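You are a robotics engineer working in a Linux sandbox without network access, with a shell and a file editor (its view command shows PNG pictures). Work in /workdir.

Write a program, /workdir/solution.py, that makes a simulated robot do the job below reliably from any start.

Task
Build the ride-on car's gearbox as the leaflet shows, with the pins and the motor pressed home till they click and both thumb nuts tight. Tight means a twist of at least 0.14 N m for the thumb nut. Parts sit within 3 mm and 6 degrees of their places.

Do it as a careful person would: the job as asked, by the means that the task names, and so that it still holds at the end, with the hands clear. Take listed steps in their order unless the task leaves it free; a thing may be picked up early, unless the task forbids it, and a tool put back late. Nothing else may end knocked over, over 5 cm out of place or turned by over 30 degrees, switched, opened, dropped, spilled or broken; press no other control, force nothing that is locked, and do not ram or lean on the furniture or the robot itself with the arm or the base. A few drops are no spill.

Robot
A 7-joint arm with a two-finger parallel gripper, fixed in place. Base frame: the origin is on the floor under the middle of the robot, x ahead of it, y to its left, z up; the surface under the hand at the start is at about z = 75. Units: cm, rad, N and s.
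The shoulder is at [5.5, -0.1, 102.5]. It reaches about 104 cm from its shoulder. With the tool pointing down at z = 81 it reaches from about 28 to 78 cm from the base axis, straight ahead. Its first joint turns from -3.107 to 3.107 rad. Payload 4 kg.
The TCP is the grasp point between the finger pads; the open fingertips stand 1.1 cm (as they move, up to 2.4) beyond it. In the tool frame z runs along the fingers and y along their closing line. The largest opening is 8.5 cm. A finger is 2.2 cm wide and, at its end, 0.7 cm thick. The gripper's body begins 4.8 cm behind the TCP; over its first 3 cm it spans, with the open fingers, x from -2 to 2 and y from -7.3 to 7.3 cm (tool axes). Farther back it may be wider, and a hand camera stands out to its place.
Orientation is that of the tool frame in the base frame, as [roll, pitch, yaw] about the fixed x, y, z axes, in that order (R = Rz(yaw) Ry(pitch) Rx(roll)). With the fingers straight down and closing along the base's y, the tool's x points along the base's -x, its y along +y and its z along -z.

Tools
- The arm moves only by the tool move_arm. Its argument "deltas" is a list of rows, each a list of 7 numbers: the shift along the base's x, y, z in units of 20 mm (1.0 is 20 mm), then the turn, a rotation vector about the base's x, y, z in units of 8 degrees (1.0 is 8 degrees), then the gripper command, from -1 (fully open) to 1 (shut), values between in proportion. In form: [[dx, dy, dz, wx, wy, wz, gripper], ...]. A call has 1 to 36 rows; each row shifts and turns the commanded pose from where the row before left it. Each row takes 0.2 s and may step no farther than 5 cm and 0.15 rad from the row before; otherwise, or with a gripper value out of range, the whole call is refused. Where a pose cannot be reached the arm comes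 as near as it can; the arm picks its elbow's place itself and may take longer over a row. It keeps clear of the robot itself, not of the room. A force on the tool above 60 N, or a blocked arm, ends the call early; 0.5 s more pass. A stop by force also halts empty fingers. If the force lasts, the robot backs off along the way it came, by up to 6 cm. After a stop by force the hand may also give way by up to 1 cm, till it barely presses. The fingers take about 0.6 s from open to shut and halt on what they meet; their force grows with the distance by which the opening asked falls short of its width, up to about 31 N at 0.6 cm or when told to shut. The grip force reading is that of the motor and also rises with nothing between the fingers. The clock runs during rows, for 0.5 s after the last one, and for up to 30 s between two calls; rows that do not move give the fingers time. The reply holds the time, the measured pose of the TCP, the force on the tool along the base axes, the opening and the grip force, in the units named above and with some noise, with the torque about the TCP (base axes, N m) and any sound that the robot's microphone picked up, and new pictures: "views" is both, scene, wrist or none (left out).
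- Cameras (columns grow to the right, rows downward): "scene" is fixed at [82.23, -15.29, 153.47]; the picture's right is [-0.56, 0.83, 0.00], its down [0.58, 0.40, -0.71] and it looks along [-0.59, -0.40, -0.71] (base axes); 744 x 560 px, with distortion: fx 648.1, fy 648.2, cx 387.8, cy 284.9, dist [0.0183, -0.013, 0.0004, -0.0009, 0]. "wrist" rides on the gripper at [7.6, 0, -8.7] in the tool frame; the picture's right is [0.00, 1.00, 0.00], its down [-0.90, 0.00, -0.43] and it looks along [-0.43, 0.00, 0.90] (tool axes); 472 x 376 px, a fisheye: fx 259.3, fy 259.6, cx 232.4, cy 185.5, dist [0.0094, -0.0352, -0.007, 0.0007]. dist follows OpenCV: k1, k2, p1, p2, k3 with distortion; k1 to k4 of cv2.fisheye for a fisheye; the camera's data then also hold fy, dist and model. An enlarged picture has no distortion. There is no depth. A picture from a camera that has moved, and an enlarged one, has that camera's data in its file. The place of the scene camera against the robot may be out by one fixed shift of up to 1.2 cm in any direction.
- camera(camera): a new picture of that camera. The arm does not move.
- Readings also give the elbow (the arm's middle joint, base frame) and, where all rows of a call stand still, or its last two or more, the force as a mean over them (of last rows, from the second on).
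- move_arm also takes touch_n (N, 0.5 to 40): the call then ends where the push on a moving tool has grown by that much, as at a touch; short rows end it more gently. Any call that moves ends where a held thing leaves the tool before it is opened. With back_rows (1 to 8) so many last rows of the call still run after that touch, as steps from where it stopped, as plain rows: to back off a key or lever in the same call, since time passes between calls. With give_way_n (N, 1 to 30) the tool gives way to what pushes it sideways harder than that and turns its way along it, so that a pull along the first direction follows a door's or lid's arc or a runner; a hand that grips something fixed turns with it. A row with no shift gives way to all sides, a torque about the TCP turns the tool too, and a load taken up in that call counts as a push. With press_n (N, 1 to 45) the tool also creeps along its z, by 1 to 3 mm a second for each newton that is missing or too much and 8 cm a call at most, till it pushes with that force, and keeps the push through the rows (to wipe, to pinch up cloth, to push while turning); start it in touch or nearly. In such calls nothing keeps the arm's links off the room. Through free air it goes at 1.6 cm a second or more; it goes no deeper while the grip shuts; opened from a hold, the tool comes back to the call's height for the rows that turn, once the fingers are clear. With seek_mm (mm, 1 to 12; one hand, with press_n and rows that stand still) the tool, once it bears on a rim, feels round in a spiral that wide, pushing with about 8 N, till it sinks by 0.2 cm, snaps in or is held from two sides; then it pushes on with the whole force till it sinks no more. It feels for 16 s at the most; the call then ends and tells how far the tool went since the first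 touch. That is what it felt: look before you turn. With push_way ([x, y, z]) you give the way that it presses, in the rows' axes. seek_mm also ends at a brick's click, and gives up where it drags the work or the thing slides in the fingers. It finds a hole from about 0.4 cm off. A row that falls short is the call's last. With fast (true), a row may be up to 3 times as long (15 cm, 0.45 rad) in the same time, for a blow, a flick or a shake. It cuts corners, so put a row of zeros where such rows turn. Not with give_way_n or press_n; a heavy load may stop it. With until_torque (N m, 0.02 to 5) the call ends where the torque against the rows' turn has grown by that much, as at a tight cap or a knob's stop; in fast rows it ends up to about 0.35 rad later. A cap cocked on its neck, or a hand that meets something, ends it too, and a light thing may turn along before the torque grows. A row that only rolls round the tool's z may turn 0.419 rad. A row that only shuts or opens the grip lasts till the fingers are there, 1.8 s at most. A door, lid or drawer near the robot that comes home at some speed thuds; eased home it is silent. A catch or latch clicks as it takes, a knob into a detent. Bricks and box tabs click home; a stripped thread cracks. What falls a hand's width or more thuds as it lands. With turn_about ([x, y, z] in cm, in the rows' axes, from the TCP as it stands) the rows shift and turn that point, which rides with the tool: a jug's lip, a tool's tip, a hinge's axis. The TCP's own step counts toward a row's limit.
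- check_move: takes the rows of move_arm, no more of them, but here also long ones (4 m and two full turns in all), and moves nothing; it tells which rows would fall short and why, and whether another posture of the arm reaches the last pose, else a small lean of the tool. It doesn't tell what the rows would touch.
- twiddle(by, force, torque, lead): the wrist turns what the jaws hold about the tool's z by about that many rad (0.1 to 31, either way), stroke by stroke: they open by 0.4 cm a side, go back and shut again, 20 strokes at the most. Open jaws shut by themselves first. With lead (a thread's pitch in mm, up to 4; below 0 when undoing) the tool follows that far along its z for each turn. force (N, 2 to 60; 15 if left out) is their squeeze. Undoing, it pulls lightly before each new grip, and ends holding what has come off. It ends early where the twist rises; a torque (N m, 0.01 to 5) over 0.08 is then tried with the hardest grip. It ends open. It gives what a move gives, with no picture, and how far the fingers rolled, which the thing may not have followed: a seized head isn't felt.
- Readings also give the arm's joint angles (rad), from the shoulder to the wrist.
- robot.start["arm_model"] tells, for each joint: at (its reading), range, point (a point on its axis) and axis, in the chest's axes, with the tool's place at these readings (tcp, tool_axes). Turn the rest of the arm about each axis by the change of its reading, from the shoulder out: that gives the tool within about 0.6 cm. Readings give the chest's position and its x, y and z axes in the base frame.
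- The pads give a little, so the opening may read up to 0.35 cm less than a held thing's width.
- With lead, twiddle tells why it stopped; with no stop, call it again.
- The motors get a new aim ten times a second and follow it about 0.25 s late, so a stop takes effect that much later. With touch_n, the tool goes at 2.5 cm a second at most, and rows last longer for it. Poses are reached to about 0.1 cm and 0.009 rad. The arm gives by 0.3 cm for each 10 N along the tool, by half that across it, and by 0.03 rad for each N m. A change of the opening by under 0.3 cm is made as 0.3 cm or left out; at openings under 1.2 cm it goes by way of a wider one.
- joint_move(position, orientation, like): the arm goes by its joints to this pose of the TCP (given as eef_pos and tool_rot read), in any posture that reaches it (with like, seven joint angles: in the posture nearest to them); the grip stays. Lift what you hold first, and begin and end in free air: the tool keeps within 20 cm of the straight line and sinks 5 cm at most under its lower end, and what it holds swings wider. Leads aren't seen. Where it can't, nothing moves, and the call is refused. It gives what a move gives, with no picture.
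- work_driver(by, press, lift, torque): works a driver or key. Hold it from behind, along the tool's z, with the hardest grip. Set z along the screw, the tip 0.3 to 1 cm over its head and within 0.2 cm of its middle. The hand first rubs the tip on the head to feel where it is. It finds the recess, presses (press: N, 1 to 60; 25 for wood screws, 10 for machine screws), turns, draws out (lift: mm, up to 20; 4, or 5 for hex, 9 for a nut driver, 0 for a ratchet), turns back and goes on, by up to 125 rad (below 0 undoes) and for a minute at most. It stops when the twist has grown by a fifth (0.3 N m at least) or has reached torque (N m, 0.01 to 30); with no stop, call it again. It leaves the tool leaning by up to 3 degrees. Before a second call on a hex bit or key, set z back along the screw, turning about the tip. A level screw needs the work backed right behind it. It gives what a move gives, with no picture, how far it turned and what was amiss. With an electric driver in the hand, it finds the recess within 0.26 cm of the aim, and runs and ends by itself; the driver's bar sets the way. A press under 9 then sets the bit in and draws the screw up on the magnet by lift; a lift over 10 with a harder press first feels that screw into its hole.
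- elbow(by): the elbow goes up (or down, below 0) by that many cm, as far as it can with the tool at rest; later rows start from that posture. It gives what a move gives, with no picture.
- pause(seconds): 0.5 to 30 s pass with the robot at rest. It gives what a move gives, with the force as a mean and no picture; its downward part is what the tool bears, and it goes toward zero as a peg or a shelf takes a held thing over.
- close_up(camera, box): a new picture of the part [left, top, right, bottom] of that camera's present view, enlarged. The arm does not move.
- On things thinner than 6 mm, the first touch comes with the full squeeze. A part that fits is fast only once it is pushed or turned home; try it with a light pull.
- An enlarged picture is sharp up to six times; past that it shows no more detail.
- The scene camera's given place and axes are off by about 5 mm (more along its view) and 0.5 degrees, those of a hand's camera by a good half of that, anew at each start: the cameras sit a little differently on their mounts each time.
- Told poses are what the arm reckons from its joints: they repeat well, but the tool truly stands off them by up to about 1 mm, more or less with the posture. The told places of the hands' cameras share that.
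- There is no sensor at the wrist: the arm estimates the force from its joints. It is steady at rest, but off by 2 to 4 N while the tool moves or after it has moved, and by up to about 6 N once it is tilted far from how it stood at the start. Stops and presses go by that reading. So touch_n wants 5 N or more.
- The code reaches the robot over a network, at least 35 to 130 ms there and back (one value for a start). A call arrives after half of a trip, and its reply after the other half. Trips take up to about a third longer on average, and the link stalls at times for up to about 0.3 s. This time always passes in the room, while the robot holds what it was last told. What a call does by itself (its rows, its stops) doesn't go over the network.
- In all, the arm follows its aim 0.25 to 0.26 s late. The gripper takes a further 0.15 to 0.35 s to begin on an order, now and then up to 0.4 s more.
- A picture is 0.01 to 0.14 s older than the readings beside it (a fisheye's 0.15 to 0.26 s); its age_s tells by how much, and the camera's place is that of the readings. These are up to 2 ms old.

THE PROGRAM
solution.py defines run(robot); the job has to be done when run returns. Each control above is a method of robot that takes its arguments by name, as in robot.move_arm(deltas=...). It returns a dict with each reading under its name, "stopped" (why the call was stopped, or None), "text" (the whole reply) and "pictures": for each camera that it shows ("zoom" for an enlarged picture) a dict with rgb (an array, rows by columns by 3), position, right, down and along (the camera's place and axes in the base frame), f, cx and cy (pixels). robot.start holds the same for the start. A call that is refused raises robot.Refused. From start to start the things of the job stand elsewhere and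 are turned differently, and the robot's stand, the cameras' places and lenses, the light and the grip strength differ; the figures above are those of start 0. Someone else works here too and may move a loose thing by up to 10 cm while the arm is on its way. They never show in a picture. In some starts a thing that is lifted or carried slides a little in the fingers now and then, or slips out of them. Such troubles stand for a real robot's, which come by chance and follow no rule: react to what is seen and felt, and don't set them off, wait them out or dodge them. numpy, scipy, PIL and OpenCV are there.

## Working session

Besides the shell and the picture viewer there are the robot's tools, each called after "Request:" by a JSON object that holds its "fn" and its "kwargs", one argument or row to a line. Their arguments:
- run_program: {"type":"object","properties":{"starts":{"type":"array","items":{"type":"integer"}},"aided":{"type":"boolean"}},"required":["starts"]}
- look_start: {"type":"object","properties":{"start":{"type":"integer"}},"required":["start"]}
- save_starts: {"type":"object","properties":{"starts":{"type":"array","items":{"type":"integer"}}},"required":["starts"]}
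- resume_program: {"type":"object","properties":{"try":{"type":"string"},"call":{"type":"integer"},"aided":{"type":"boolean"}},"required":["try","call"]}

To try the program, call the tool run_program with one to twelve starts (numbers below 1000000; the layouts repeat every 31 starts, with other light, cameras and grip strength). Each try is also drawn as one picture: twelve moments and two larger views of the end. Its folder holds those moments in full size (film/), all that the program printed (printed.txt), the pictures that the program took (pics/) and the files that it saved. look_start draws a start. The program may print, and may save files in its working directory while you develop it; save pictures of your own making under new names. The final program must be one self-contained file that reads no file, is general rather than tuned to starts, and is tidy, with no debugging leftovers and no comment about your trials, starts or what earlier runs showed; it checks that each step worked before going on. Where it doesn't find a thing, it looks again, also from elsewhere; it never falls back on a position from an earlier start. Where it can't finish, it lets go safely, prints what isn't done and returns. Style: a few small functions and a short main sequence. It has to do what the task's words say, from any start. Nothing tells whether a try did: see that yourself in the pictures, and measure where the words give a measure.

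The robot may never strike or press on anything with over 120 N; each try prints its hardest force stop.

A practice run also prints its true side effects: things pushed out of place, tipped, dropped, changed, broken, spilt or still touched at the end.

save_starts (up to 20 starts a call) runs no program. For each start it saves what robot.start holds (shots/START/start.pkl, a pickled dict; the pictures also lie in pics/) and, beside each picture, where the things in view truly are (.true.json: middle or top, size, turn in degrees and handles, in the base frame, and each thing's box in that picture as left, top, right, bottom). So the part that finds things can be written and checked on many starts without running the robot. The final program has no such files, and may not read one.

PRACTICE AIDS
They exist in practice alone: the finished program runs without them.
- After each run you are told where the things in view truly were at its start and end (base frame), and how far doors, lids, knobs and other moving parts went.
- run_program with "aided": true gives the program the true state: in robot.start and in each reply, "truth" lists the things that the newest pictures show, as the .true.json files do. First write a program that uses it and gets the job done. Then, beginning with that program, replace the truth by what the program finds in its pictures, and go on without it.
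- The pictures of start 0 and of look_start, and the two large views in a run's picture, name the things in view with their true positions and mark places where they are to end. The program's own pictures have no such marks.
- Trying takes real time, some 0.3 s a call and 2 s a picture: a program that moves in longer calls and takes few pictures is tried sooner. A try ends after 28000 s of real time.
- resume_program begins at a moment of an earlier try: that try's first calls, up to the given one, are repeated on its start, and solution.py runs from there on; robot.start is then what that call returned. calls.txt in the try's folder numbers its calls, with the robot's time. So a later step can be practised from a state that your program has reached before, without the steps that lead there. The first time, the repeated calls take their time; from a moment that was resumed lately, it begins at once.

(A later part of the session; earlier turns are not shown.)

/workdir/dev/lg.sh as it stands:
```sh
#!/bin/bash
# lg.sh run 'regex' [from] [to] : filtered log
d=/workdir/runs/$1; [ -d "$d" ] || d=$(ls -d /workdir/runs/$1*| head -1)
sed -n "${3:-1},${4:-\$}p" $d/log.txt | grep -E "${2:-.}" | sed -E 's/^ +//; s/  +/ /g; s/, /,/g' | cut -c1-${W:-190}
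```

```bash
cd /workdir; grep -E '#(29[0-9]|30[0-9]|31[0-3]) ' runs/025_start73/raw.txt | cut -c1-200; echo; grep -B9 -m1 -A3 'out of reach' runs/025_start95/raw.txt | grep -v ' dev' | cut -c1-220; echo; grep -c 'out of reach' runs/02[245]*/raw.txt | grep -v ':0'; R='choose_grasp|pick|SETBACK|check|inspect|!|set_down|DROP|end,'; for r in 70 80; do echo "--- $r"; W=150 dev/lg.sh 025_start$r "$R|lower" | awk '/DROP thumb/{f=1} f' | grep -v 'attempt SET\|snap\|left the tool' | head -42; done
```

```text
  1076 #290 move_arm 3 [24.07, -60.53, 79.91] F [-0.3, -1.7, 1.4] w 0.8 q [-1.8, 1.1, -0.8, 2.0, -0.7, -0.9, 0.7] []
  1077 #291 move_arm 2 [24.07, -60.53, 79.92] F [-0.3, -1.7, 1.4] w 0.8 q [-1.8, 1.1, -0.8, 2.0, -0.7, -0.9, 0.7] []
  1081 #292 move_arm 18 [24.08, -60.56, 90.82] F [-0.4, -1.8, 0.6] w 0.8 q [-1.8, 0.8, -0.9, 2.0, -1.0, -0.6, 0.9] []
  1085 #293 move_arm 18 [25.35, -55.67, 90.98] F [-0.9, -1.8, 1.2] w 0.8 q [-1.8, 0.8, -1.0, 1.8, -1.9, -0.7, 0.6] []
  1091 #295 move_arm 22 [31.7, -52.4, 90.53] F [-1.2, -2.6, -0.2] w 0.8 q [-1.7, 0.9, -1.2, 1.7, -1.9, -1.0, 2.0] []
  1092 #296 move_arm 2 [31.48, -52.46, 90.53] F [0.1, -1.6, 0.5] w 0.8 q [-1.7, 0.9, -1.2, 1.7, -1.9, -1.0, 2.0] []
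  1096 #298 move_arm 13 [12.18, -58.01, 90.44] F [0.4, -0.9, 0.8] w 0.8 q [-2.2, 1.0, -1.3, 1.7, -1.9, -1.0, 2.4] []
  1108 #300 move_arm 27 [60.21, -40.56, 106.59] F [-0.3, -3.2, 1.2] w 8.53 q [-1.1, 0.9, -1.3, 1.0, -2.1, -1.4, 2.6] []
  1111 #302 move_arm 12 [43.96, -43.34, 108.34] F [0.3, -0.8, 1.0] w 8.53 q [-1.4, 0.8, -1.4, 1.1, -2.2, -1.6, 2.6] []
  1115 #304 move_arm 13 [23.59, -42.3, 108.43] F [-0.7, -2.1, 0.8] w 8.53 q [-2.0, 0.7, -1.6, 1.5, -2.3, -1.5, 2.5] []
  1118 #306 move_arm 13 [4.0, -41.77, 108.4] F [0.5, -1.0, 1.3] w 8.53 q [-2.6, 0.6, -1.7, 1.6, -2.4, -1.5, 2.4] []
  1133 #308 move_arm 29 [0.77, -40.75, 97.61] F [0.1, -1.6, 1.7] w 8.53 q [-2.4, 1.4, -2.3, 2.0, -1.8, -2.1, 3.1] ['out of reach, approached as far as the arm can: row 16 (row 16: joint 6, 7 at its en
  1134 #309 move_arm 1 [0.77, -40.74, 97.65] F [-0.4, -1.6, 1.9] w 8.53 q [-2.4, 1.4, -2.3, 2.0, -1.8, -2.1, 3.1] []
  1135 #310 move_arm 3 [0.77, -40.73, 97.65] F [-0.3, -1.6, 2.0] w 8.53 q [-2.4, 1.4, -2.3, 2.0, -1.8, -2.1, 3.1] []
  1136 #311 move_arm 2 [0.77, -40.74, 97.65] F [-0.3, -1.7, 1.9] w 8.53 q [-2.4, 1.4, -2.3, 2.0, -1.8, -2.1, 3.1] []
  1137 #312 move_arm 2 [0.77, -40.74, 97.65] F [-0.3, -1.7, 1.9] w 8.53 q [-2.4, 1.4, -2.3, 2.0, -1.8, -2.1, 3.1] []
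  1138 #313 move_arm 14 [0.87, -40.55, 97.39] F [-1.5, -1.8, 1.1] w 8.53 q [-2.4, 1.4, -2.3, 2.0, -1.8, -2.0, 3.1] ['out of reach, approached as far as the arm can: row 3 (row 3: joint 6, 7 at its end

     1 #1 elbow 0 [29.35, -35.53, 104.55] F [0.0, 0.2, 0.2] w 8.52 q [-1.0, 0.3, 0.0, 1.5, 0.0, 1.3, -2.1] ['out of reach, approached as far as the arm can: row 1']
    10 #3 move_arm 36 [56.15, -21.78, 97.88] F [2.2, -1.2, -0.1] w 8.52 q [-0.8, 0.6, -0.6, 1.5, 0.4, 1.0, -0.3] []
    11 #4 move_arm 2 [56.14, -21.78, 97.9] F [2.2, -1.2, 0.0] w 8.52 q [-0.8, 0.6, -0.6, 1.5, 0.4, 1.0, -0.3] []

runs/022_start31/raw.txt:1
runs/022_start33/raw.txt:1
runs/022_start34/raw.txt:1
runs/022_start36/raw.txt:1
runs/022_start37/raw.txt:1
runs/022_start38/raw.txt:1
runs/022_start39/raw.txt:1
runs/022_start40/raw.txt:1
runs/022_start42/raw.txt:1
runs/022_start46/raw.txt:1
runs/022_start47/raw.txt:1
runs/022_start49/raw.txt:1
runs/024_start32/raw.txt:1
runs/024_start34/raw.txt:1
runs/024_start35/raw.txt:1
runs/024_start36/raw.txt:1
runs/024_start41/raw.txt:1
runs/024_start43/raw.txt:1
runs/024_start44/raw.txt:1
runs/024_start45/raw.txt:1
runs/024_start48/raw.txt:1
runs/024_start50/raw.txt:1
runs/024_start62/raw.txt:1
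runs/024_start64/raw.txt:1
runs/025_start67/raw.txt:1
runs/025_start68/raw.txt:1
runs/025_start69/raw.txt:1
runs/025_start70/raw.txt:1
runs/025_start71/raw.txt:1
runs/025_start73/raw.txt:8
runs/025_start77/raw.txt:1
runs/025_start78/raw.txt:1
runs/025_start80/raw.txt:1
runs/025_start81/raw.txt:1
runs/025_start93/raw.txt:1
runs/025_start95/raw.txt:6
--- 70
779 #378 PRACTICE DROP thumb nut 1 13 of 36
779 #378 ! heard: thud
787 #378 set_down SETBACK it slipped out of the fingers
811 #388 inspect False thumb nut 1 [8.53,9.6,2.76] t125.5 y95.2 ERR@388 [-3.4,-2.9,1.8] tilt 125/180 
856 #403 inspect True thumb nut 1 [3.96,10.51,1.19] t179.7 y135.3 ERR@403 [0.0,0.1,0.0] tilt 180/180 
856 #403 choose_grasp none (15s)
856 #403 pick SETBACK the hand cannot get at it
884 #413 inspect True thumb nut 1 [3.97,10.49,1.21] t179.3 y-59.8 ERR@413 [0.0,0.1,0.0] tilt 179/180 
884 #413 choose_grasp thumb nut 1 cost 16.93 lean 144 slant 36 w 2.2 at [0.3,-0.51,-1.38] twist -79 (8s)
907 #418 pick w 2.20 hand [0.33,-0.0,1.48] ax [0.588,0.0,0.809] 
928 #424 set_down [21.59,3.41,1.72] t91.3 y-165.7 
949 #434 inspect True thumb nut 1 [21.66,3.42,1.0] t89.7 y-165.3 ERR@434 [-0.0,0.0,-0.1] tilt 90/90 
949 #434 choose_grasp thumb nut 1 cost 9.62 lean 60 slant 30 w 2.2 at [-1.74,0.0,1.81] twist -98 (52s)
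980 #439 pick w 2.15 hand [0.72,-0.0,2.31] ax [-0.866,0.0,-0.5] 
996 #444 set_down [21.16,3.22,0.36] t7.6 y-166.1 
1026 #455 inspect True thumb nut 1 [21.39,3.3,-0.04] t0.2 y141.8 ERR@455 [0.1,0.0,0.0] tilt 0/0 
1026 #455 choose_grasp thumb nut 1 cost 0.68 lean 0 slant 0 w 2.2 at [-0.0,0.0,2.66] twist 37 (3s)
1042 #460 pick w 2.15 hand [0.0,-0.0,2.57] ax [0.0,0.0,-1.0] 
1060 #476 lower 0.47 of 0.45 off [-0.03,-0.01] lag 0.06 F [1.3,0.0,-1.4] 
1062 #478 lower 0.80 of 0.70 off [-0.03,0.01] lag 0.01 F [1.4,1.4,-1.6] 
1067 #483 check [-1.63,-3.08,6.34] t0.6 y-11.6 left 0.44 off [0.03,0.01] ERR@483 [0.0,0.1,-0.0] tilt 1/0 
1075 #487 ! fingers rolled: 15.359
1155 #498 ! fingers rolled: 15.359
1233 #506 ! fingers rolled: 7.069
1233 #506 ! stopped: the twist at the wrist rose to the torque asked for
1276 #509 check [-1.68,-3.11,5.86] t0.6 y-5.4 left -0.04 off [0.05,0.07] ERR@509 [0.1,0.0,0.0] tilt 1/0 
1293 #515 inspect True thumb nut 2 [11.8,0.8,0.01] t0.2 y-173.3 ERR@515 [-0.0,0.1,0.0] tilt 0/0 
1293 #515 choose_grasp thumb nut 2 cost 1.37 lean 0 slant 0 w 2.2 at [-0.14,-0.14,2.66] twist 72 (16s)
1314 #520 pick w 2.15 hand [0.23,-0.0,2.55] ax [0.0,0.0,-1.0] 
1314 #521 PRACTICE DROP thumb nut 2 15 of 23
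1339 #531 inspect True thumb nut 2 [3.97,1.27,5.87] t0.1 y-168.4 ERR@531 [0.0,0.0,0.0] tilt 0/0 
1339 #531 choose_grasp thumb nut 2 cost 2.40 lean 0 slant 0 w 2.2 at [-0.2,-0.0,2.71] twist 56 (32s)
1377 #536 pick w 2.15 hand [-0.24,-0.0,2.69] ax [0.0,0.0,-1.0] 
1393 #549 lower 0.55 of 0.45 off [-0.03,0.01] lag -0.02 F [-1.2,-0.9,-1.2] 
1395 #551 lower 0.73 of 0.70 off [-0.02,0.0] lag 0.01 F [-1.6,0.0,-0.6] 
1400 #556 check [2.43,3.07,6.37] t0.6 y-5.8 left 0.47 off [-0.04,0.0] ERR@556 [0.0,-0.0,0.0] tilt 1/0 
1412 #565 ! fingers rolled: 15.359
1492 #576 ! fingers rolled: 15.359
1571 #585 ! fingers rolled: 7.069
1571 #585 ! stopped: the twist at the wrist rose to the torque asked for
1614 #588 check [2.51,3.09,5.87] t0.6 y8.7 left -0.03 off [-0.08,-0.07] ERR@588 [-0.1,0.1,0.0] tilt 1/0 
1636 #595 inspect True motor [18.52,-11.62,0.06] t0.2 y-160.4 ERR@595 [0.0,0.1,0.1] tilt 0/0 
--- 80
1177 #474 PRACTICE DROP thumb nut 2 11 of 20
1202 #484 inspect False thumb nut 2 [6.1,-0.25,5.56] t97.5 y-149.5 ERR@484 [-7.1,-2.6,-1.1] tilt 98/0 
1265 #499 inspect False thumb nut 2 [-2.64,-0.84,6.57] t62.9 y-129.6 ERR@499 [-0.2,-0.3,-0.3] tilt 63/129 
1299 #505 inspect False thumb nut 2 [28.34,18.77,0.93] t123.9 y98.0 ERR@505 [-29.8,-22.5,-5.9] tilt 124/0 
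1340 #512 inspect True thumb nut 2 [-2.78,-0.92,6.56] t51.8 y-124.3 ERR@512 [-0.1,-0.2,-0.2] tilt 52/129 
1340 #512 choose_grasp thumb nut 2 cost 7.69 lean 24 slant 30 w 2.2 at [-1.69,-0.45,2.77] twist 113 (114s)
1386 #517 pick w 2.20 hand [0.45,-0.0,3.24] ax [0.407,0.0,-0.914] 
1410 #535 lower 0.55 of 0.45 off [-0.01,0.0] lag 0.05 F [0.9,2.2,3.5] 
1412 #537 lower 0.75 of 0.70 off [0.01,0.0] lag 0.04 F [-0.7,2.0,2.3] 
1416 #542 check [2.38,3.15,6.26] t0.5 y-114.7 left 0.36 off [0.02,-0.05] ERR@542 [0.1,-0.1,0.4] tilt 1/180 
1426 #547 ! fingers rolled: 0.0
1426 #547 ! stopped: the jaws are shut,and hold nothing
1430 #550 check SETBACK it does not stand in its seat
1450 #560 inspect True thumb nut 2 [2.41,3.06,5.53] t0.2 y99.3 ERR@560 [0.0,0.0,-0.3] tilt 0/180 
1462 #568 ! fingers rolled: 0.052
1480 #571 check [2.44,3.04,5.52] t0.2 y-78.0 left -0.38 off [-0.04,0.06] ERR@571 [0.0,-0.0,-0.3] tilt 0/180 
1500 #581 inspect True thumb nut 2 [2.4,3.05,7.02] t179.3 y98.4 ERR@581 [0.0,-0.0,-0.1] tilt 179/180 
1500 #581 choose_grasp thumb nut 2 cost 18.65 lean 132 slant 48 w 2.2 at [1.5,0.0,-1.36] twist -88 (35s)
1541 #586 pick w 2.20 hand [-0.05,-0.0,1.98] ax [0.743,0.0,0.669] 
1561 #592 set_down [21.59,3.29,1.15] t76.1 y179.9 
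1590 #603 inspect True thumb nut 2 [21.46,3.17,0.97] t89.8 y-178.9 ERR@603 [0.0,-0.0,-0.1] tilt 90/90 
1590 #603 choose_grasp thumb nut 2 cost 9.78 lean 66 slant 27 w 2.2 at [-2.14,-0.57,1.13] twist -103 (39s)
1622 #608 pick w 2.20 hand [0.08,-0.0,2.45] ax [-0.914,0.0,-0.407] 
1637 #613 set_down [21.18,3.61,0.78] t17.0 y-160.6 
1657 #623 inspect True thumb nut 2 [21.44,3.72,-0.15] t0.2 y90.8 ERR@623 [0.0,0.0,-0.0] tilt 0/0 
1657 #623 choose_grasp thumb nut 2 cost 0.58 lean 0 slant 0 w 2.2 at [0.0,0.0,2.66] twist 42 
1674 #628 pick w 2.16 hand [-0.02,-0.0,2.69] ax [-0.0,0.0,-1.0] 
1691 #643 lower 0.16 of 0.45 off [-0.01,-0.1] lag 0.32 F [0.3,0.7,5.7] 
1702 #655 lower 0.53 of 0.45 off [-0.02,-0.02] lag -0.02 F [1.3,1.0,2.3] 
1705 #657 lower 0.75 of 0.70 off [-0.03,0.01] lag -0.03 F [0.4,2.9,0.1] 
1709 #662 check [2.43,3.05,6.23] t0.7 y-143.4 left 0.33 off [-0.03,0.05] ERR@662 [0.0,-0.0,-0.1] tilt 1/0 
1718 #667 ! fingers rolled: 15.359
1795 #674 ! fingers rolled: 15.359
1873 #681 ! fingers rolled: 7.226
1873 #681 ! stopped: the twist at the wrist rose to the torque asked for
1916 #684 check [2.39,3.05,5.75] t1.0 y-127.4 left -0.15 off [0.01,0.06] ERR@684 [0.1,0.0,-0.0] tilt 1/0 
1933 #691 inspect True motor [29.17,13.53,-0.06] t0.2 y-121.3 ERR@691 [0.0,-0.1,-0.0] tilt 0/0 
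1933 #691 choose_grasp motor cost 0.45 lean 0 slant 0 w 2.8 at [0.0,0.0,5.92] twist 4 
1949 #696 pick w 2.75 hand [-0.02,-0.0,5.94] ax [0.0,0.0,-1.0] 
1970 #713 lower 1.14 of 1.00 off [0.02,0.04] lag 0.04 F [0.4,0.9,-0.4] 
1974 #716 lower 1.81 of 1.75 off [0.02,0.04] lag 0.02 F [1.7,0.7,-0.8] 
1979 #720 lower 1.95 of 2.15 off [0.02,-0.06] lag 1.03 F [0.1,3.4,15.4] CLICK 
```

```bash
cd /workdir; wc -l dev/src/*.py; cat dev/src/1_models.py
```

```text
  311 dev/src/1_models.py
  311 dev/src/2_vision.py
  206 dev/src/3_arm.py
  692 dev/src/4_job.py
 1520 total
"""Builds the ride-on car's gearbox: four pins, four gears, cover, two thumb nuts, motor.

Each thing is modelled as a few rounded prisms. That one model gives the edges to match in
the pictures, tells what hides what, and keeps the hand clear of it.
Units are cm, rad and N. Poses are 4x4 matrices, in the base frame unless said otherwise.
"""
from collections import namedtuple
from functools import lru_cache

import cv2
import numpy as np
from numpy.lib.stride_tricks import sliding_window_view
from numpy.linalg import inv, norm
from scipy.spatial.transform import Rotation


class Setback(Exception):
    """A step did not work out, and may be tried again."""


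class Impasse(Exception):
    """The job cannot go on."""


# ---------------------------------------------------------------- poses

X, Y, Z = np.eye(3)


def pose(position=(0, 0, 0), turn=(0, 0, 0)):
    """Poses from positions and rotation vectors."""
    position, turn = np.broadcast_arrays(np.asarray(position, float), np.asarray(turn, float))
    poses = np.tile(np.eye(4), position.shape[:-1] + (1, 1))
    rotations = Rotation.from_rotvec(turn.reshape(-1, 3).copy()).as_matrix()
    poses[..., :3, :3] = rotations.reshape(position.shape + (3,))
    poses[..., :3, 3] = position
    return poses


def about(axis, angles):
    return pose(turn=np.multiply.outer(angles, axis))


def apply(poses, points):
    return points @ np.swapaxes(poses[..., :3, :3], -1, -2) + poses[..., None, :3, 3]


def point(poses, local):
    return poses[..., :3, :3] @ np.asarray(local, float) + poses[..., :3, 3]


def difference(start, end):
    """The shift and the rotation vector that lead from one pose to another."""
    turn = Rotation.from_matrix(end[:3, :3] @ start[:3, :3].T).as_rotvec()
    return np.r_[end[:3, 3] - start[:3, 3], turn]


def nudged(start, step):
    """The pose shifted by step[:3] and turned about its own origin by step[3:]."""
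    end = pose(turn=step[3:]) @ start
    end[:3, 3] = start[:3, 3] + step[:3]
    return end


def raised(poses, height):
    return pose(np.multiply.outer(height, Z)) @ poses


def tilt(poses):
    """The angle between a pose's z and the upright."""
    return np.arccos(np.clip(poses[..., 2, 2], -1, 1))


def swing(start, end):
    """The rotation vector of the shortest turn between two unit vectors."""
    axis = np.cross(start, end)
    sine = norm(axis, axis=-1, keepdims=True)
    return axis / (sine + 1e-12) * np.arctan2(sine, np.sum(start * end, -1, keepdims=True))


def grid(*axes):
    return np.stack(np.meshgrid(*axes, indexing='ij'), -1).reshape(-1, len(axes))


def circle(count):
    return np.arange(count) * 2 * np.pi / count


DOWN = about(X, np.pi)


# ---------------------------------------------------------------- shapes

# A rectangle grown by a radius, standing from low to high. Its edges name the lines that
# show in pictures: top, bottom, sides, inner top. Painted ones have the shape's colour.
Prism = namedtuple('Prism', 'x y half_x half_y radius low high wall edges painted')
# Where the pads may close on a part: round the z axis of a frame, from some headings.
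Handle = namedtuple('Handle', 'width low high headings cost frame', defaults=(circle(24), 0, pose()))
# Log red/green, log blue/green and log brightness, less those of the board's wood.
Colour = namedtuple('Colour', 'mean spread')


def rod(radius, low, high, edges='', at=(0, 0), wall=999, painted=True):
    return Prism(*at, 0, 0, radius, low, high, wall, edges, painted)


def block(half_x, half_y, low, high, edges='', at=(0, 0), radius=0, wall=999, painted=True):
    return Prism(*at, half_x - radius, half_y - radius, radius, low, high, wall, edges, painted)


def ring(radius, height, at=(0, 0)):
    return rod(radius, height, height, 't', at)


def outline(prism, height, spacing, inset=0):
    """Points round a prism at some height, each followed by its tangent."""
    radius, half = prism.radius - inset, np.array([prism.half_x, prism.half_y])
    count = 4 * max(3, round(np.pi / 2 * radius / spacing)) if radius else 0
    normals = np.exp(2j * np.pi * (np.arange(count) + .5) / max(count, 1))[:, None].view(float)
    pieces = [np.c_[np.sign(normals) * half + radius * normals, normals[:, ::-1] * [-1, 1]]]
    for along in np.eye(2)[half > 0]:
        steps = np.linspace(-1, 1, int(2 * half @ along / spacing) + 2)[:, None] * half * along
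        for side in (-1, 1):
            pieces.append(np.c_[steps + side * (half + radius) * along[::-1], 0 * steps + along])
    flat = np.concatenate(pieces)
    return np.insert(flat + [prism.x, prism.y, 0, 0], [2, 4], [height, 0], axis=1)


def flanks(prism, eye, spacing):
    """Points and tangents of the two upright lines that bound a prism as seen from the eye."""
    centre, half = np.array([prism.x, prism.y]), np.array([prism.half_x, prism.half_y])
    heights = np.arange(prism.low + spacing / 2, prism.high, spacing)[:, None]
    lines = []
    for side in (-1, 1):
        corner = centre
        for _ in range(2):
            way = eye[:2] - corner
            angle = np.arctan2(way[1], way[0]) + side * np.arccos(min(1, prism.radius / norm(way)))
            normal = np.array([np.cos(angle), np.sin(angle)])
            corner = centre + np.sign(normal) * half
        lines.append(np.r_[corner + prism.radius * normal, 0, Z] + heights * np.r_[Z, 0, 0, 0])
    return np.concatenate(lines)


class Shape:
    """The model of a thing.

    It is searched for in cells of the size grain. Beyond is a shape whose edges must not show,
    as they would where a long line is mistaken for the thing.
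    """

    def __init__(self, prisms, grain=.3, colour=None, handles=(), symmetric=True, beyond=None):
        self.prisms, self.grain, self.colour = prisms, grain, colour
        self.handles, self.symmetric, self.beyond = handles, symmetric, beyond
        solids = [p for p in prisms if p.high > p.low]
        self.table = np.array([p[:8] for p in solids]).T
        self.rims = np.concatenate([np.zeros((0, 6))] + [
            outline(p, height, 1.5 * grain, inset) for p in prisms for key, height, inset in
            (('t', p.high, 0), ('b', p.low, 0), ('i', p.high, p.wall)) if key in p.edges])
        self.hulls = [(p.painted, self._skin(p, p.high - p.low)) for p in solids]
        self.hull = np.concatenate([hull for _, hull in self.hulls])
        self.skin = np.concatenate([self._skin(p, self._spacing(p)) for p in solids])
        self.centre = (self.hull.min(0) + self.hull.max(0)) / 2
        self.radius = norm(self.hull - self.centre, axis=1).max()

    @staticmethod
    def _spacing(prism):
        return max(.6, (min(prism.half_x, prism.half_y) + prism.radius) * .6)

    def _skin(self, prism, rise):
        heights = np.linspace(prism.low, prism.high, round((prism.high - prism.low) / rise + .49) + 1)
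        return np.concatenate([outline(prism, z, self._spacing(prism))[:, :3] for z in heights])

    def edges(self, eye):
        """Points and tangents of the lines to be expected from the eye, hidden ones too."""
        sides = [flanks(p, eye, 1.5 * self.grain) for p in self.prisms if 's' in p.edges]
        return np.concatenate([self.rims] + sides)

    def _section(self, x, y):
        """Signed distances from the prisms' outlines, for x and y taken from their middles."""
        half_x, half_y, radius = self.table[2:5]
        x, y = abs(x) - half_x, abs(y) - half_y
        return np.hypot(np.maximum(x, 0), np.maximum(y, 0)) + np.minimum(np.maximum(x, y), 0) - radius

    def distance(self, points):
        """The signed distance of points from the shape."""
        x, y, z = np.moveaxis(points, -1, 0)[..., None]
        low, high, wall = self.table[5:]
        across = self._section(x - self.table[0], y - self.table[1])
        across, along = np.maximum(across, -across - wall), np.maximum(low - z, z - high)
        outside = np.hypot(np.maximum(across, 0), np.maximum(along, 0))
        return (outside + np.minimum(np.maximum(across, along), 0)).min(-1)

    def hides(self, points, eye, skin=.015):
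        """Which of the points the shape hides from the eye."""
        length = norm(eye - points, axis=1)[:, None]
        dx, dy, dz = ((eye - points) / length + 1e-9).T[..., None]
        x, y, z = points.T[..., None]
        middle_x, middle_y, half_x, half_y, _, low, high, wall = self.table
        x, y = x - middle_x, y - middle_y
        levels = np.array([low + skin - z, high - skin - z]) / dz
        enter, leave = np.maximum(levels.min(0), 0), np.minimum(levels.max(0), length - 3)
        nearest = [((i * half_x - x) * dx + (j * half_y - y) * dy) / (dx * dx + dy * dy)
                   for i, j in ((0, 0), (1, 1), (1, -1), (-1, 1), (-1, -1))]
        steps = np.clip([enter, leave, *nearest], enter, leave)
        gaps = self._section(x + steps * dx, y + steps * dy)
        return ((enter < leave) & (gaps.min(0) < -skin) & (gaps.max(0) > skin - wall)).any(1)


def fingertip(opening):
    """How far the fingertips stand beyond the TCP."""
    return np.sqrt(5.712 ** 2 - (opening / 2 - .49) ** 2) - 3.27


@lru_cache(maxsize=None)
def hand_shape(opening):
    tip, half = fingertip(opening), opening / 2
    fingers = [prism for side in (-1, 1) for prism in (
        block(1.1, .35, tip - 3.75, tip, at=(0, side * (half + .35))),
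        block(.8, .3, tip - 3.75, tip - .6, at=(0, side * (half + 1))),
        block(1.6, 1.4, -3, tip - 3.75, at=(0, side * (half + 1.4))))]
    return Shape(fingers + [
        block(2, min(half + 4.6, 7.3), -4.8, -3, wall=3.6), block(2, 7, -7.8, -4.8),
        rod(3.8, -17, -7.8), block(1.5, 1.5, -11.5, -8.5, at=(8.2, 0)),
        block(1.4, 2.5, -12.5, -8, at=(-5.1, 0)), block(3.6, 4.5, -17, -14, at=(3.6, 0)),
        rod(4.7, -37, -17)])


def gear_shape(teeth, pinion, wheel, hub, top, colour):
    """A gear of module 1 mm: its pinion below, the wheel, and the hub on top."""
    pitch, (low, high) = teeth / 20, wheel
    prisms = [rod(pitch + .08, low, high, 'tb'), ring(pitch - .42, high), ring(max(.4 * pitch, .81), high),
              rod(hub, high, top, 'tbs'), ring(.27, top), ring(.27, 0)]
    prisms += [rod(pinion / 20 + .08, 0, low, 'bs')] if pinion else []
    handles = [Handle(2 * hub, high, top), Handle(2 * pitch + .2, low, high, cost=3)]
    return Shape(prisms, .03 * pitch + .03, colour, handles)


# The board, the case and the leaflet have their z = 0 on the board, and x toward the motor.
BOARD_Z, BOARD_THICKNESS, CASE_FLOOR, RACK_TOP = 76.4, 1.4, .3, 1.35
BOSSES = [(-4.7, 0, 1.2), (-.74, 1.061, 1.2), (1.8, -.717, 2.15), (4.337, .466, 3.08)]
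STUDS = [(-1.6, -3.1), (2.4, 3.1)]
RACK = [(x, -6.2) for x in (-16.1, -19.5, -22.9, -26.3)]
MOTOR_AXIS = (6.701, .05)
WOOD = (.17, -.36, 4.8)

# The board comes with the table, the case's floor, and a strip behind it that is left to other things.
BOARD = Shape([block(33, 14, -30, 0, 't'), block(90, 60, -30, -BOARD_THICKNESS),
               block(8.8, 4.2, -30, CASE_FLOOR, radius=2.9), block(24, 10, -BOARD_THICKNESS, 2.2, at=(-28, 33))])
FITTINGS = Shape(
    [block(6.2, 1.15, 0, RACK_TOP, 't', (-21.2, -6.2), wall=.9), rod(1.9, 0, 2.8, 'ts', (8.8, 10))]
    + [rod(1.1, 0, RACK_TOP, at=hole, wall=.85) for hole in RACK]
    + [rod(.25, 0, 1.5, at=(x, y)) for x in (16.3, 26.3) for y in (-7, 7)]
    + [block(1.05, .55, 0, 1, at=(x, y)) for x in (-4.2, 0, 4.2) for y in (-5, 5)]
    + [block(.55, 1.05, 0, 1, at=(x, 0)) for x in (-9.57, 9.57)])
LEAFLET = Shape([block(21, 15.1, -8, 0, 't', (0, 15.1))], grain=.4)
CASE = Shape(
    [block(9, 4.4, 0, 2.13, 'tbi', radius=3.06, wall=.31)]
    + [prism for x, y, top in BOSSES for prism in (
        rod(.51, .3, top - .14, 'ts', (x, y), wall=.26), ring(.262, top - .14, (x, y)))]
    + [prism for at in STUDS for prism in (
        rod(.465, .3, 5.55, 'ts', at), rod(.24, 5.55, 7.02, 's', at), ring(.155, 7.1, at))],
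    .12, Colour((-.2, .39, -.3), (.09, .12, 1)), symmetric=False)
COVER = Shape(
    [block(9, 4.4, 0, 3.62, 'tbs', radius=3.06, wall=.31), block(8.8, 4.2, 3.4, 3.62, radius=2.9),
     block(2.5, .55, 3.62, 4.85, 'tbs', (-.5, 0)),
     rod(1.69, 3.62, 4.62, 'tbsi', MOTOR_AXIS, wall=.254), ring(.71, 3.77, MOTOR_AXIS),
     rod(1.5, 3.62, 3.96, 'tb', (-5.5, 0))] + [ring(.28, 3.62, at) for at in STUDS],
    .15, Colour((-.12, .19, .2), (.06, .07, .8)),
    [Handle(1.2, 3.62, 4.85, circle(2), 0, pose(-.5 * X)),
     Handle(5, 3.62, 4.85, circle(2) + np.pi / 2, 1.5, pose(-.5 * X)),
     Handle(3.38, 3.62, 4.62, circle(24), 3, pose((*MOTOR_AXIS, 0)))], symmetric=False)
PIN = Shape([rod(.25, .1, 5.1, 'tbs'), ring(.15, 5.2), ring(.15, 0)], .06,
            handles=[Handle(.5, low, low + 1.7, cost=cost) for low, cost in ((3.5, 0), (2.6, 2), (1.75, 3))]
            + [Handle(5.2, -.25, .25, circle(2), 8, pose(2.6 * Z, turn * X)) for turn in (np.pi / 2, -np.pi / 2)],
            beyond=Shape([rod(.25, -1.3, -.2, 's'), rod(.25, 5.4, 6.5, 's')], .06))
NUT = Shape([rod(1.065, .3, 1.3, 'tbs'), rod(.7, 0, .3, 'bs'), ring(.28, 1.3), ring(.28, 0)], .05,
            Colour((.8, .18, -.5), (.3, .2, 1.2)), [Handle(2.16, .3, 1.3)])
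MOTOR = Shape(
    [rod(.55, 0, .8, 'tbs', painted=False), rod(.12, .8, 1.6, painted=False),
     rod(.55, 1.6, 1.9, painted=False), rod(1.385, 1.9, 5.85, 'tbs', painted=False),
     rod(1.385, 5.85, 6.35, 'ts'), rod(.41, 6.35, 6.7, 't', painted=False)],
    .09, Colour((-.2, .42, -1.2), (.14, .2, .6)), [Handle(2.77, 3.6, 6.3)])
GEARS = {
    'output gear': gear_shape(68, 0, (0, .8), 1.05, 2.0, Colour((-.15, .29, .5), (.07, .09, .6))),
    'blue gear': gear_shape(50, 14, (.9, 1.7), .65, 2.6, Colour((-.6, .8, -.2), (.2, .25, 1.2))),
    'orange gear': gear_shape(44, 12, (.9, 1.7), .65, 2.6, Colour((.4, -.44, -.1), (.12, .22, 1.2))),
    'green gear': gear_shape(38, 12, (.9, 1.7), .65, 2.4, Colour((-.8, -.2, -.3), (.25, .25, 1.2)))}


class Body:
    """A thing in the room. Its pose is None till it is found, and in the tool frame while held."""

    def __init__(self, name, shape, seat=None, place=None):
        self.name, self.shape, self.seat, self.pose = name, shape, seat, place
        self.held = False

    def frame(self, tool):
        return tool if self.held else np.eye(4)

    def where(self, tool):
        return self.frame(tool) @ self.pose

    @property
    def centre(self):
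        return point(self.pose, self.shape.centre)

    def distance(self, points):
        return self.shape.distance(apply(inv(self.pose), points))
```

```bash
cd /workdir; cat dev/src/2_vision.py
```

```text
# ---------------------------------------------------------------- matching models to pictures

# Spreads: how far a pose may be off, as three shifts and three turns.
LOOSE = (1, 1, 1, .3, .3, .3)
LEVEL = (1, 1, .02, .001, .001, .1)
UPRIGHT = (.3, .3, .3, .002, .002, .05)
FIXED = (.08, .08, .03, .002, .002, .004)
STANDING = (.12, .12, .04, .01, .01, .01)
IN_HAND = (.15, .04, .12, .008, .03, .008)
SCENE_SHIFT = (.15, .15, .05, .0002, .0002, .0002)
STILL = (1e-4,) * 6
FINE = (.15, .1, .07, .05, .05)     # how far edges are looked for, round by round
FAINT = .33     # the agreement at which a thing counts as still there
FOUND = .55     # at which it counts as found
PLAIN = .68     # at which a close inspection bears it out
SURE = 1.1      # and at which no other pose needs to be tried


def visible(points, eye, placed, margin=-.015):
    """Which points none of the placed shapes, grown by a margin, hides from the eye."""
    seen = np.ones(len(points), bool)
    for shape, place in placed:
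        local, lens = apply(inv(place), points), point(inv(place), eye)
        rays = (lens - local) / norm(lens - local, axis=1)[:, None]
        near = seen & (norm(np.cross(shape.centre - local, rays), axis=1) < shape.radius)
        if near.any():
            seen[near] = ~shape.hides(local[near], lens, -margin)
    return seen


class Camera:
    """A camera's error: its pose is the true one in the frame of the told one."""

    def __init__(self):
        self.pose, self.wood = np.eye(4), np.array(WOOD)


class View:
    """An enlarged picture, with the camera and the hand as they stood."""

    def __init__(self, picture, camera, tool, opening):
        self.picture, self.camera, self.tool = picture, camera, tool
        axes = np.c_[picture['right'], picture['down'], picture['along']]
        self.told = pose(picture['position'], Rotation.from_matrix(axes).as_rotvec())
        self.hand = hand_shape(round(min(opening, 8.5), 1))
        self.log = np.log(picture['rgb'].astype(np.float32) + 8)
        self.size = np.array(self.log.shape[1::-1])

    @property
    def pose(self):
        return self.told @ self.camera.pose

    def project(self, points):
        """The pixels of points, and the centimetres that a pixel spans there."""
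        local, picture = apply(inv(self.pose), np.atleast_2d(points)), self.picture
        scale = np.maximum(local[:, 2], 1) / picture['f']
        return local[:, :2] / scale[:, None] + [picture['cx'], picture['cy']], scale

    def covers(self, pixels, margin=3):
        return ((pixels > margin) & (pixels < self.size - 1 - margin)).all(-1)

    def edges(self, shape, place, others):
        """A placed shape's edge points that show here, with their normals in the picture."""
        eye = point(inv(place), self.pose[:3, 3])
        local = shape.edges(eye)
        local = local[~shape.hides(local[:, :3], eye)]
        points = apply(place, local[:, :3])
        pixels, _ = self.project(points)
        tangents = self.project(apply(place, local[:, :3] + .01 * local[:, 3:]))[0] - pixels
        normals = tangents[:, ::-1] * [1, -1] / (norm(tangents, axis=1)[:, None] + 1e-9)
        placed, eye = [(body.shape, body.where(self.tool)) for body in others], self.pose[:3, 3]
        shown = (self.covers(pixels) & visible(points, eye, placed)
                 & visible(points, eye, [(self.hand, self.tool)], margin=.08))
        return local[shown, :3], normals[shown]

    def likeness(self, log, colour):
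        """How much each pixel is like a colour, from 0 to 1."""
        misses = (chroma(log) - self.camera.wood - colour.mean) / colour.spread
        return np.exp(-.5 * np.sum(misses ** 2, -1)).astype(np.float32)


class Change(View):
    """What is new in a view against an earlier one from the same place; it stands in for a colour."""

    def __init__(self, view, earlier):
        vars(self).update(vars(view))
        marks = apply(pose((*view.pose[:2, 3], BOARD_Z)), grid([-9, 9], [-9, 9], [0]))
        warp = cv2.getPerspectiveTransform(*(np.float32(v.project(marks)[0]) for v in (earlier, view)))
        old = cv2.warpPerspective(earlier.log, warp, view.log.shape[1::-1], borderMode=cv2.BORDER_REPLICATE)
        new = view.log - cv2.GaussianBlur(view.log - old, (0, 0), 7)    # less the shade of the arm
        self.log = new - np.clip(new, cv2.erode(old, None), cv2.dilate(old, None))

    def likeness(self, log, colour):
        return np.tanh(norm(log, axis=-1) / .25) ** 2


def chroma(log):
    return np.stack([log[..., 0] - log[..., 1], log[..., 2] - log[..., 1], log.mean(-1)], -1)


def sample(image, pixels):
    x, y = np.moveaxis(pixels, -1, 0).astype(np.float32)
    return cv2.remap(image, x, y, cv2.INTER_LINEAR, borderMode=cv2.BORDER_REPLICATE)


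class Patch:
    """A part of a picture at a shape's grain, on which poses of that shape are scored."""
    WAYS = 12

    def __init__(self, view, shape, centre, reach, others):
        (middle,), (scale,) = view.project(centre)
        self.view, self.shape, self.others = view, shape, others
        self.grain = max(shape.grain, scale)
        self.step, self.slack = self.grain / scale, int(1.3 * reach / self.grain) + 1
        cells = np.arange(2 * (int((1.25 * shape.radius + bool(shape.beyond)) / self.grain) + self.slack) + 7)
        self.corner = middle - cells.mean() * self.step
        pixels = self.corner + self.step * np.stack(np.meshgrid(cells, cells), -1)
        log = sample(cv2.GaussianBlur(view.log, (0, 0), max(.7, self.step / 2)), pixels)
        inside = view.covers(pixels, 1)
        self.colour = view.likeness(log, shape.colour) * inside if shape.colour else None
        dy, dx = np.gradient(log, axis=(0, 1))
        slopes = np.array([norm(dx * np.cos(a) + dy * np.sin(a), axis=2) for a in circle(self.WAYS) / 2])
        steepest = slopes.max(0) + 1e-6
        lines = (slopes / steepest) ** 8 * steepest ** 2 / (steepest ** 2 + .03 ** 2) * inside
        lines = np.array([cv2.GaussianBlur(line, (0, 0), .9) for line in lines], np.float32)
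        self.lines = sliding_window_view(lines - lines.mean(0), (2 * self.slack + 1,) * 2, (1, 2))

    def cells(self, points):
        return np.round((self.view.project(points)[0] - self.corner) / self.step).astype(np.int32)

    def edge_scores(self, shape, place):
        """How well the shown edge points lie on lines, at each shift of the picture."""
        local, normals = self.view.edges(shape, place, self.others)
        x, y = np.clip(self.cells(apply(place, local)) - self.slack, 0, self.lines.shape[1] - 1).T
        ways = np.round(np.arctan2(normals[:, 1], normals[:, 0]) / np.pi * self.WAYS).astype(int)
        total = np.zeros(self.lines.shape[3:], np.float32)
        for cell in zip(ways % self.WAYS, y, x):
            total += self.lines[cell]
        return 3 * (total - .05 * len(x)) / (len(x) / 2 + .3 * len(shape.rims) + 20)

    def colour_scores(self, place):
        """The shape's colour inside its outline less that just outside, at each shift."""
        whole, paint = np.zeros((2, *self.colour.shape), np.uint8)
        for painted, hull in self.shape.hulls:
            corners = cv2.convexHull(self.cells(apply(place, hull)))
            for mask in (whole, paint)[:1 + painted]:
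                cv2.fillConvexPoly(mask, corners, 1)
        band = cv2.dilate(whole, np.ones((7, 7))) - whole
        kernel = np.float32(paint / (paint.sum() + 1) - band / (band.sum() + 1))
        inner = slice(self.slack, -self.slack)
        return cv2.matchTemplate(self.colour.astype(np.float32), kernel[inner, inner], cv2.TM_CCORR)

    def scores(self, place):
        scores = self.edge_scores(self.shape, place)
        if self.shape.beyond:
            scores -= np.maximum(self.edge_scores(self.shape.beyond, place), 0)
        return scores + .5 * self.colour_scores(place) if self.shape.colour else scores

    def score(self, place):
        return self.scores(place)[self.slack, self.slack]


def match_edges(view, body, others, reach):
    """A body's edge points and their normals, with the pixels of the edges found near them."""
    place = body.where(view.tool)
    local, normals = view.edges(body.shape, place, others)
    if not len(local):
        return local, normals, normals
    pixels, scale = view.project(apply(place, local))
    span = max(2, reach / scale.mean())
    steps = np.linspace(-span, span, 25)
    image = cv2.GaussianBlur(view.log, (0, 0), max(.9, span / 7))
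    profiles = sample(image, pixels[:, None] + steps[:, None] * normals[:, None])
    slopes = norm(np.gradient(profiles, axis=1), axis=2)
    left, middle, right = slopes[:, :-2], slopes[:, 1:-1], slopes[:, 2:]
    peaks = (middle > left) & (middle >= right) & (middle > .006)
    best = np.argmax(peaks * np.sqrt(middle) * np.exp(-(steps[1:-1] / span) ** 2), 1)
    rows = np.arange(len(best))
    exact = steps[1:-1] + span / 24 * (left - right) / np.minimum(left - 2 * middle + right, -1e-9)
    found = peaks[rows, best]
    return local[found], normals[found], (pixels + exact[rows, best, None] * normals)[found]


def match_whole(view, body, others, reach):
    """The same, from the shift of the picture at which the whole body fits best."""
    place = body.where(view.tool)
    local, normals = view.edges(body.shape, place, others)
    patch = Patch(view, body.shape, point(place, body.shape.centre), reach, others)
    shift = np.array(cv2.minMaxLoc(np.float32(patch.scores(place)))[3]) - patch.slack
    return local, normals, view.project(apply(place, local))[0] + shift * patch.step


def edge_equations(view, body, match, free, tolerance):
    """Weighted misses of matched edge points, and their derivatives by the free poses."""
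    local, normals, targets = match
    place, camera = body.where(view.tool), view.pose
    points = apply(place, local)
    pixels, scale = view.project(points)
    misses = np.sum((targets - pixels) * normals, 1) * scale
    seen = apply(inv(camera), points)
    slopes = np.c_[normals, -np.sum(normals * seen[:, :2], 1) / seen[:, 2]] @ camera[:3, :3].T
    rows = np.zeros((len(points), len(free), 6))
    for thing, sign, frame, origin in ((body, 1, body.frame(view.tool), place),
                                       (view.camera, -1, view.told, camera)):
        if thing in free:
            moments = np.cross(points - origin[:3, 3], slopes)
            rows[:, free.index(thing)] = sign * np.c_[slopes @ frame[:3, :3], moments @ frame[:3, :3]]
    variance = (.015 ** 2 + (.3 * scale) ** 2) * max(1, len(points) / 12)
    weights = (variance * (1 + (misses / tolerance) ** 2) ** 2) ** -.5
    return np.c_[rows.reshape(len(points), 6 * len(free)), misses] * weights[:, None]


def fit(views, spreads, world, jump=0, reaches=(.25, *FINE)):
    """Moves bodies and cameras, each within its spread, till the edges lie on the pictures'."""
    free = list(spreads)
    starts, firmness = [thing.pose for thing in free], 1 / np.concatenate(list(spreads.values()))
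    pairs = [(view, body) for view in views for body in free if isinstance(body, Body)]
    for match, reach in [(match_whole, jump)] * (jump > 0) + [(match_edges, r) for r in reaches]:
        matches = [match(view, body, [b for b in world if b is not body], reach) for view, body in pairs]
        for _ in range(4):
            strain = np.concatenate([difference(s, thing.pose) for s, thing in zip(starts, free)])
            system = np.concatenate(
                [np.c_[np.diag(firmness), -strain * firmness]]
                + [edge_equations(*pair, found, free, reach / 2) for pair, found in zip(pairs, matches)])
            steps = np.linalg.lstsq(system[:, :-1], system[:, -1], rcond=None)[0]
            for thing, step in zip(free, steps.reshape(-1, 6)):
                thing.pose = nudged(thing.pose, step)


def agreement(views, body, world):
    """How well the pictures bear out a body's pose."""
    others, scores = [b for b in world if b is not body], []
    for view in views:
        place = body.where(view.tool)
        scores.append(Patch(view, body.shape, point(place, body.shape.centre), 0, others).score(place))
    return np.mean(scores)


def search(views, body, world, guesses, reach, rise=0, spread=LOOSE, doubt=lambda: 0):
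    """Puts a body at the best pose near one of the guesses and tells how well that agrees.

    The guesses are shifted by up to reach sideways and by up to rise in height. Doubt tells
    what speaks against the body's present pose.
    """
    shape, others = body.shape, [b for b in world if b is not body]
    centre = point(guesses, shape.centre).mean(0)
    patches = [Patch(view, shape, centre, np.hypot(reach, rise) + 1, others) for view in views]
    grain = min(patch.grain for patch in patches)
    level = np.arange(-reach, reach + 1e-6, grain * 1.3)
    shifts = grid(level, level, np.linspace(-rise, rise, 2 * round(rise / grain / 3) + 1))
    cells = [np.clip(p.cells(centre + shifts) - p.cells(centre) + p.slack, 0, 2 * p.slack).T for p in patches]
    peaks = []
    for guess in guesses:
        total = np.mean([patch.scores(guess)[y, x] for patch, (x, y) in zip(patches, cells)], 0)
        peaks.append((total.max(), pose(shifts[total.argmax()]) @ guess))
    tried, results = [], []
    for _, body.pose in sorted(peaks, key=lambda peak: -peak[0]):
        mark = np.r_[body.pose[:3, 2 if shape.symmetric else 0], body.centre / shape.radius]
        if len(tried) < 8 and all(norm(mark - other) > .4 for other in tried) and doubt() < .7:
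            tried.append(mark)
            fit(views, {body: spread}, world, reaches=grain * np.array([3, 2, 1.5, 1, .7]))
            results.append((agreement(views, body, world) - doubt(), body.pose))
    score, body.pose = max(results or [(0, body.pose)], key=lambda result: result[0])
    return score


def straighten(views, body, world):
    """Stands a body upright if the pictures bear that out about as well as its lean."""
    leaning, score = body.pose, agreement(views, body, world)
    top = pose(point(leaning, body.shape.hull[:, 2].max() * Z))
    body.pose = top @ pose(turn=swing(leaning[:3, 2], Z)) @ inv(top) @ leaning
    fit(views, {body: UPRIGHT}, world)
    if agreement(views, body, world) < .93 * score:
        body.pose = leaning


def attitudes(tilts, count):
    """Turns that tilt an axis by each of these degrees, in up to count directions."""
    return np.concatenate([about(Z, circle(round(count * np.sin(angle)) or 1)) @ about(Y, angle)
                           for angle in np.radians(tilts)])


def resting(shape, turns, spot, level):
    """A shape's poses with its middle over a spot and its lowest point so far above the board."""
    places = np.r_[spot[:2], 0] - point(turns, shape.centre)
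    places[:, 2] = BOARD_Z + level - apply(turns, shape.hull)[..., 2].min(1)
    return pose(places) @ turns


def colour_spots(view, shape, frame, extent, known=()):
    """Where the picture has lone patches of a shape's colour and size, on a plane of the frame.

    Patches that lie on the fingers or on a known thing count for less.
    """
    image = view.likeness(cv2.GaussianBlur(view.log, (0, 0), 1), shape.colour)
    free = np.ones_like(image)
    for hull in [apply(body.pose, hull) for body in known for _, hull in body.shape.hulls] + [
            apply(view.tool, hull) for _, hull in view.hand.hulls[:6]]:
        cv2.fillConvexPoly(free, cv2.convexHull(np.int32(view.project(hull)[0])), .25)
    paint = np.ptp(np.concatenate([hull for painted, hull in shape.hulls if painted]), axis=0)
    cell = paint.max() / 22
    xs, ys = (np.arange(low, high, cell) for low, high in extent)
    points = apply(frame, grid(xs, ys, [shape.centre[2]]))
    pixels = view.project(points)[0].reshape(len(xs), len(ys), 2)
    plane = sample(image * cv2.erode(free, np.ones((5, 5))), pixels) * np.float32(view.covers(pixels))
    plane = cv2.GaussianBlur(plane, (0, 0), paint[1] / 4.5 / cell)
    halo = cv2.circle(np.zeros((41, 41), np.uint8), (20, 20), 20, 1)
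    blobs = ((plane - cv2.dilate(plane, halo)) * (plane == cv2.dilate(plane, np.ones((9, 9))))).ravel()
    return [(blobs[i], points[i]) for i in np.argsort(-blobs)[:8] if blobs[i] > .02]
```

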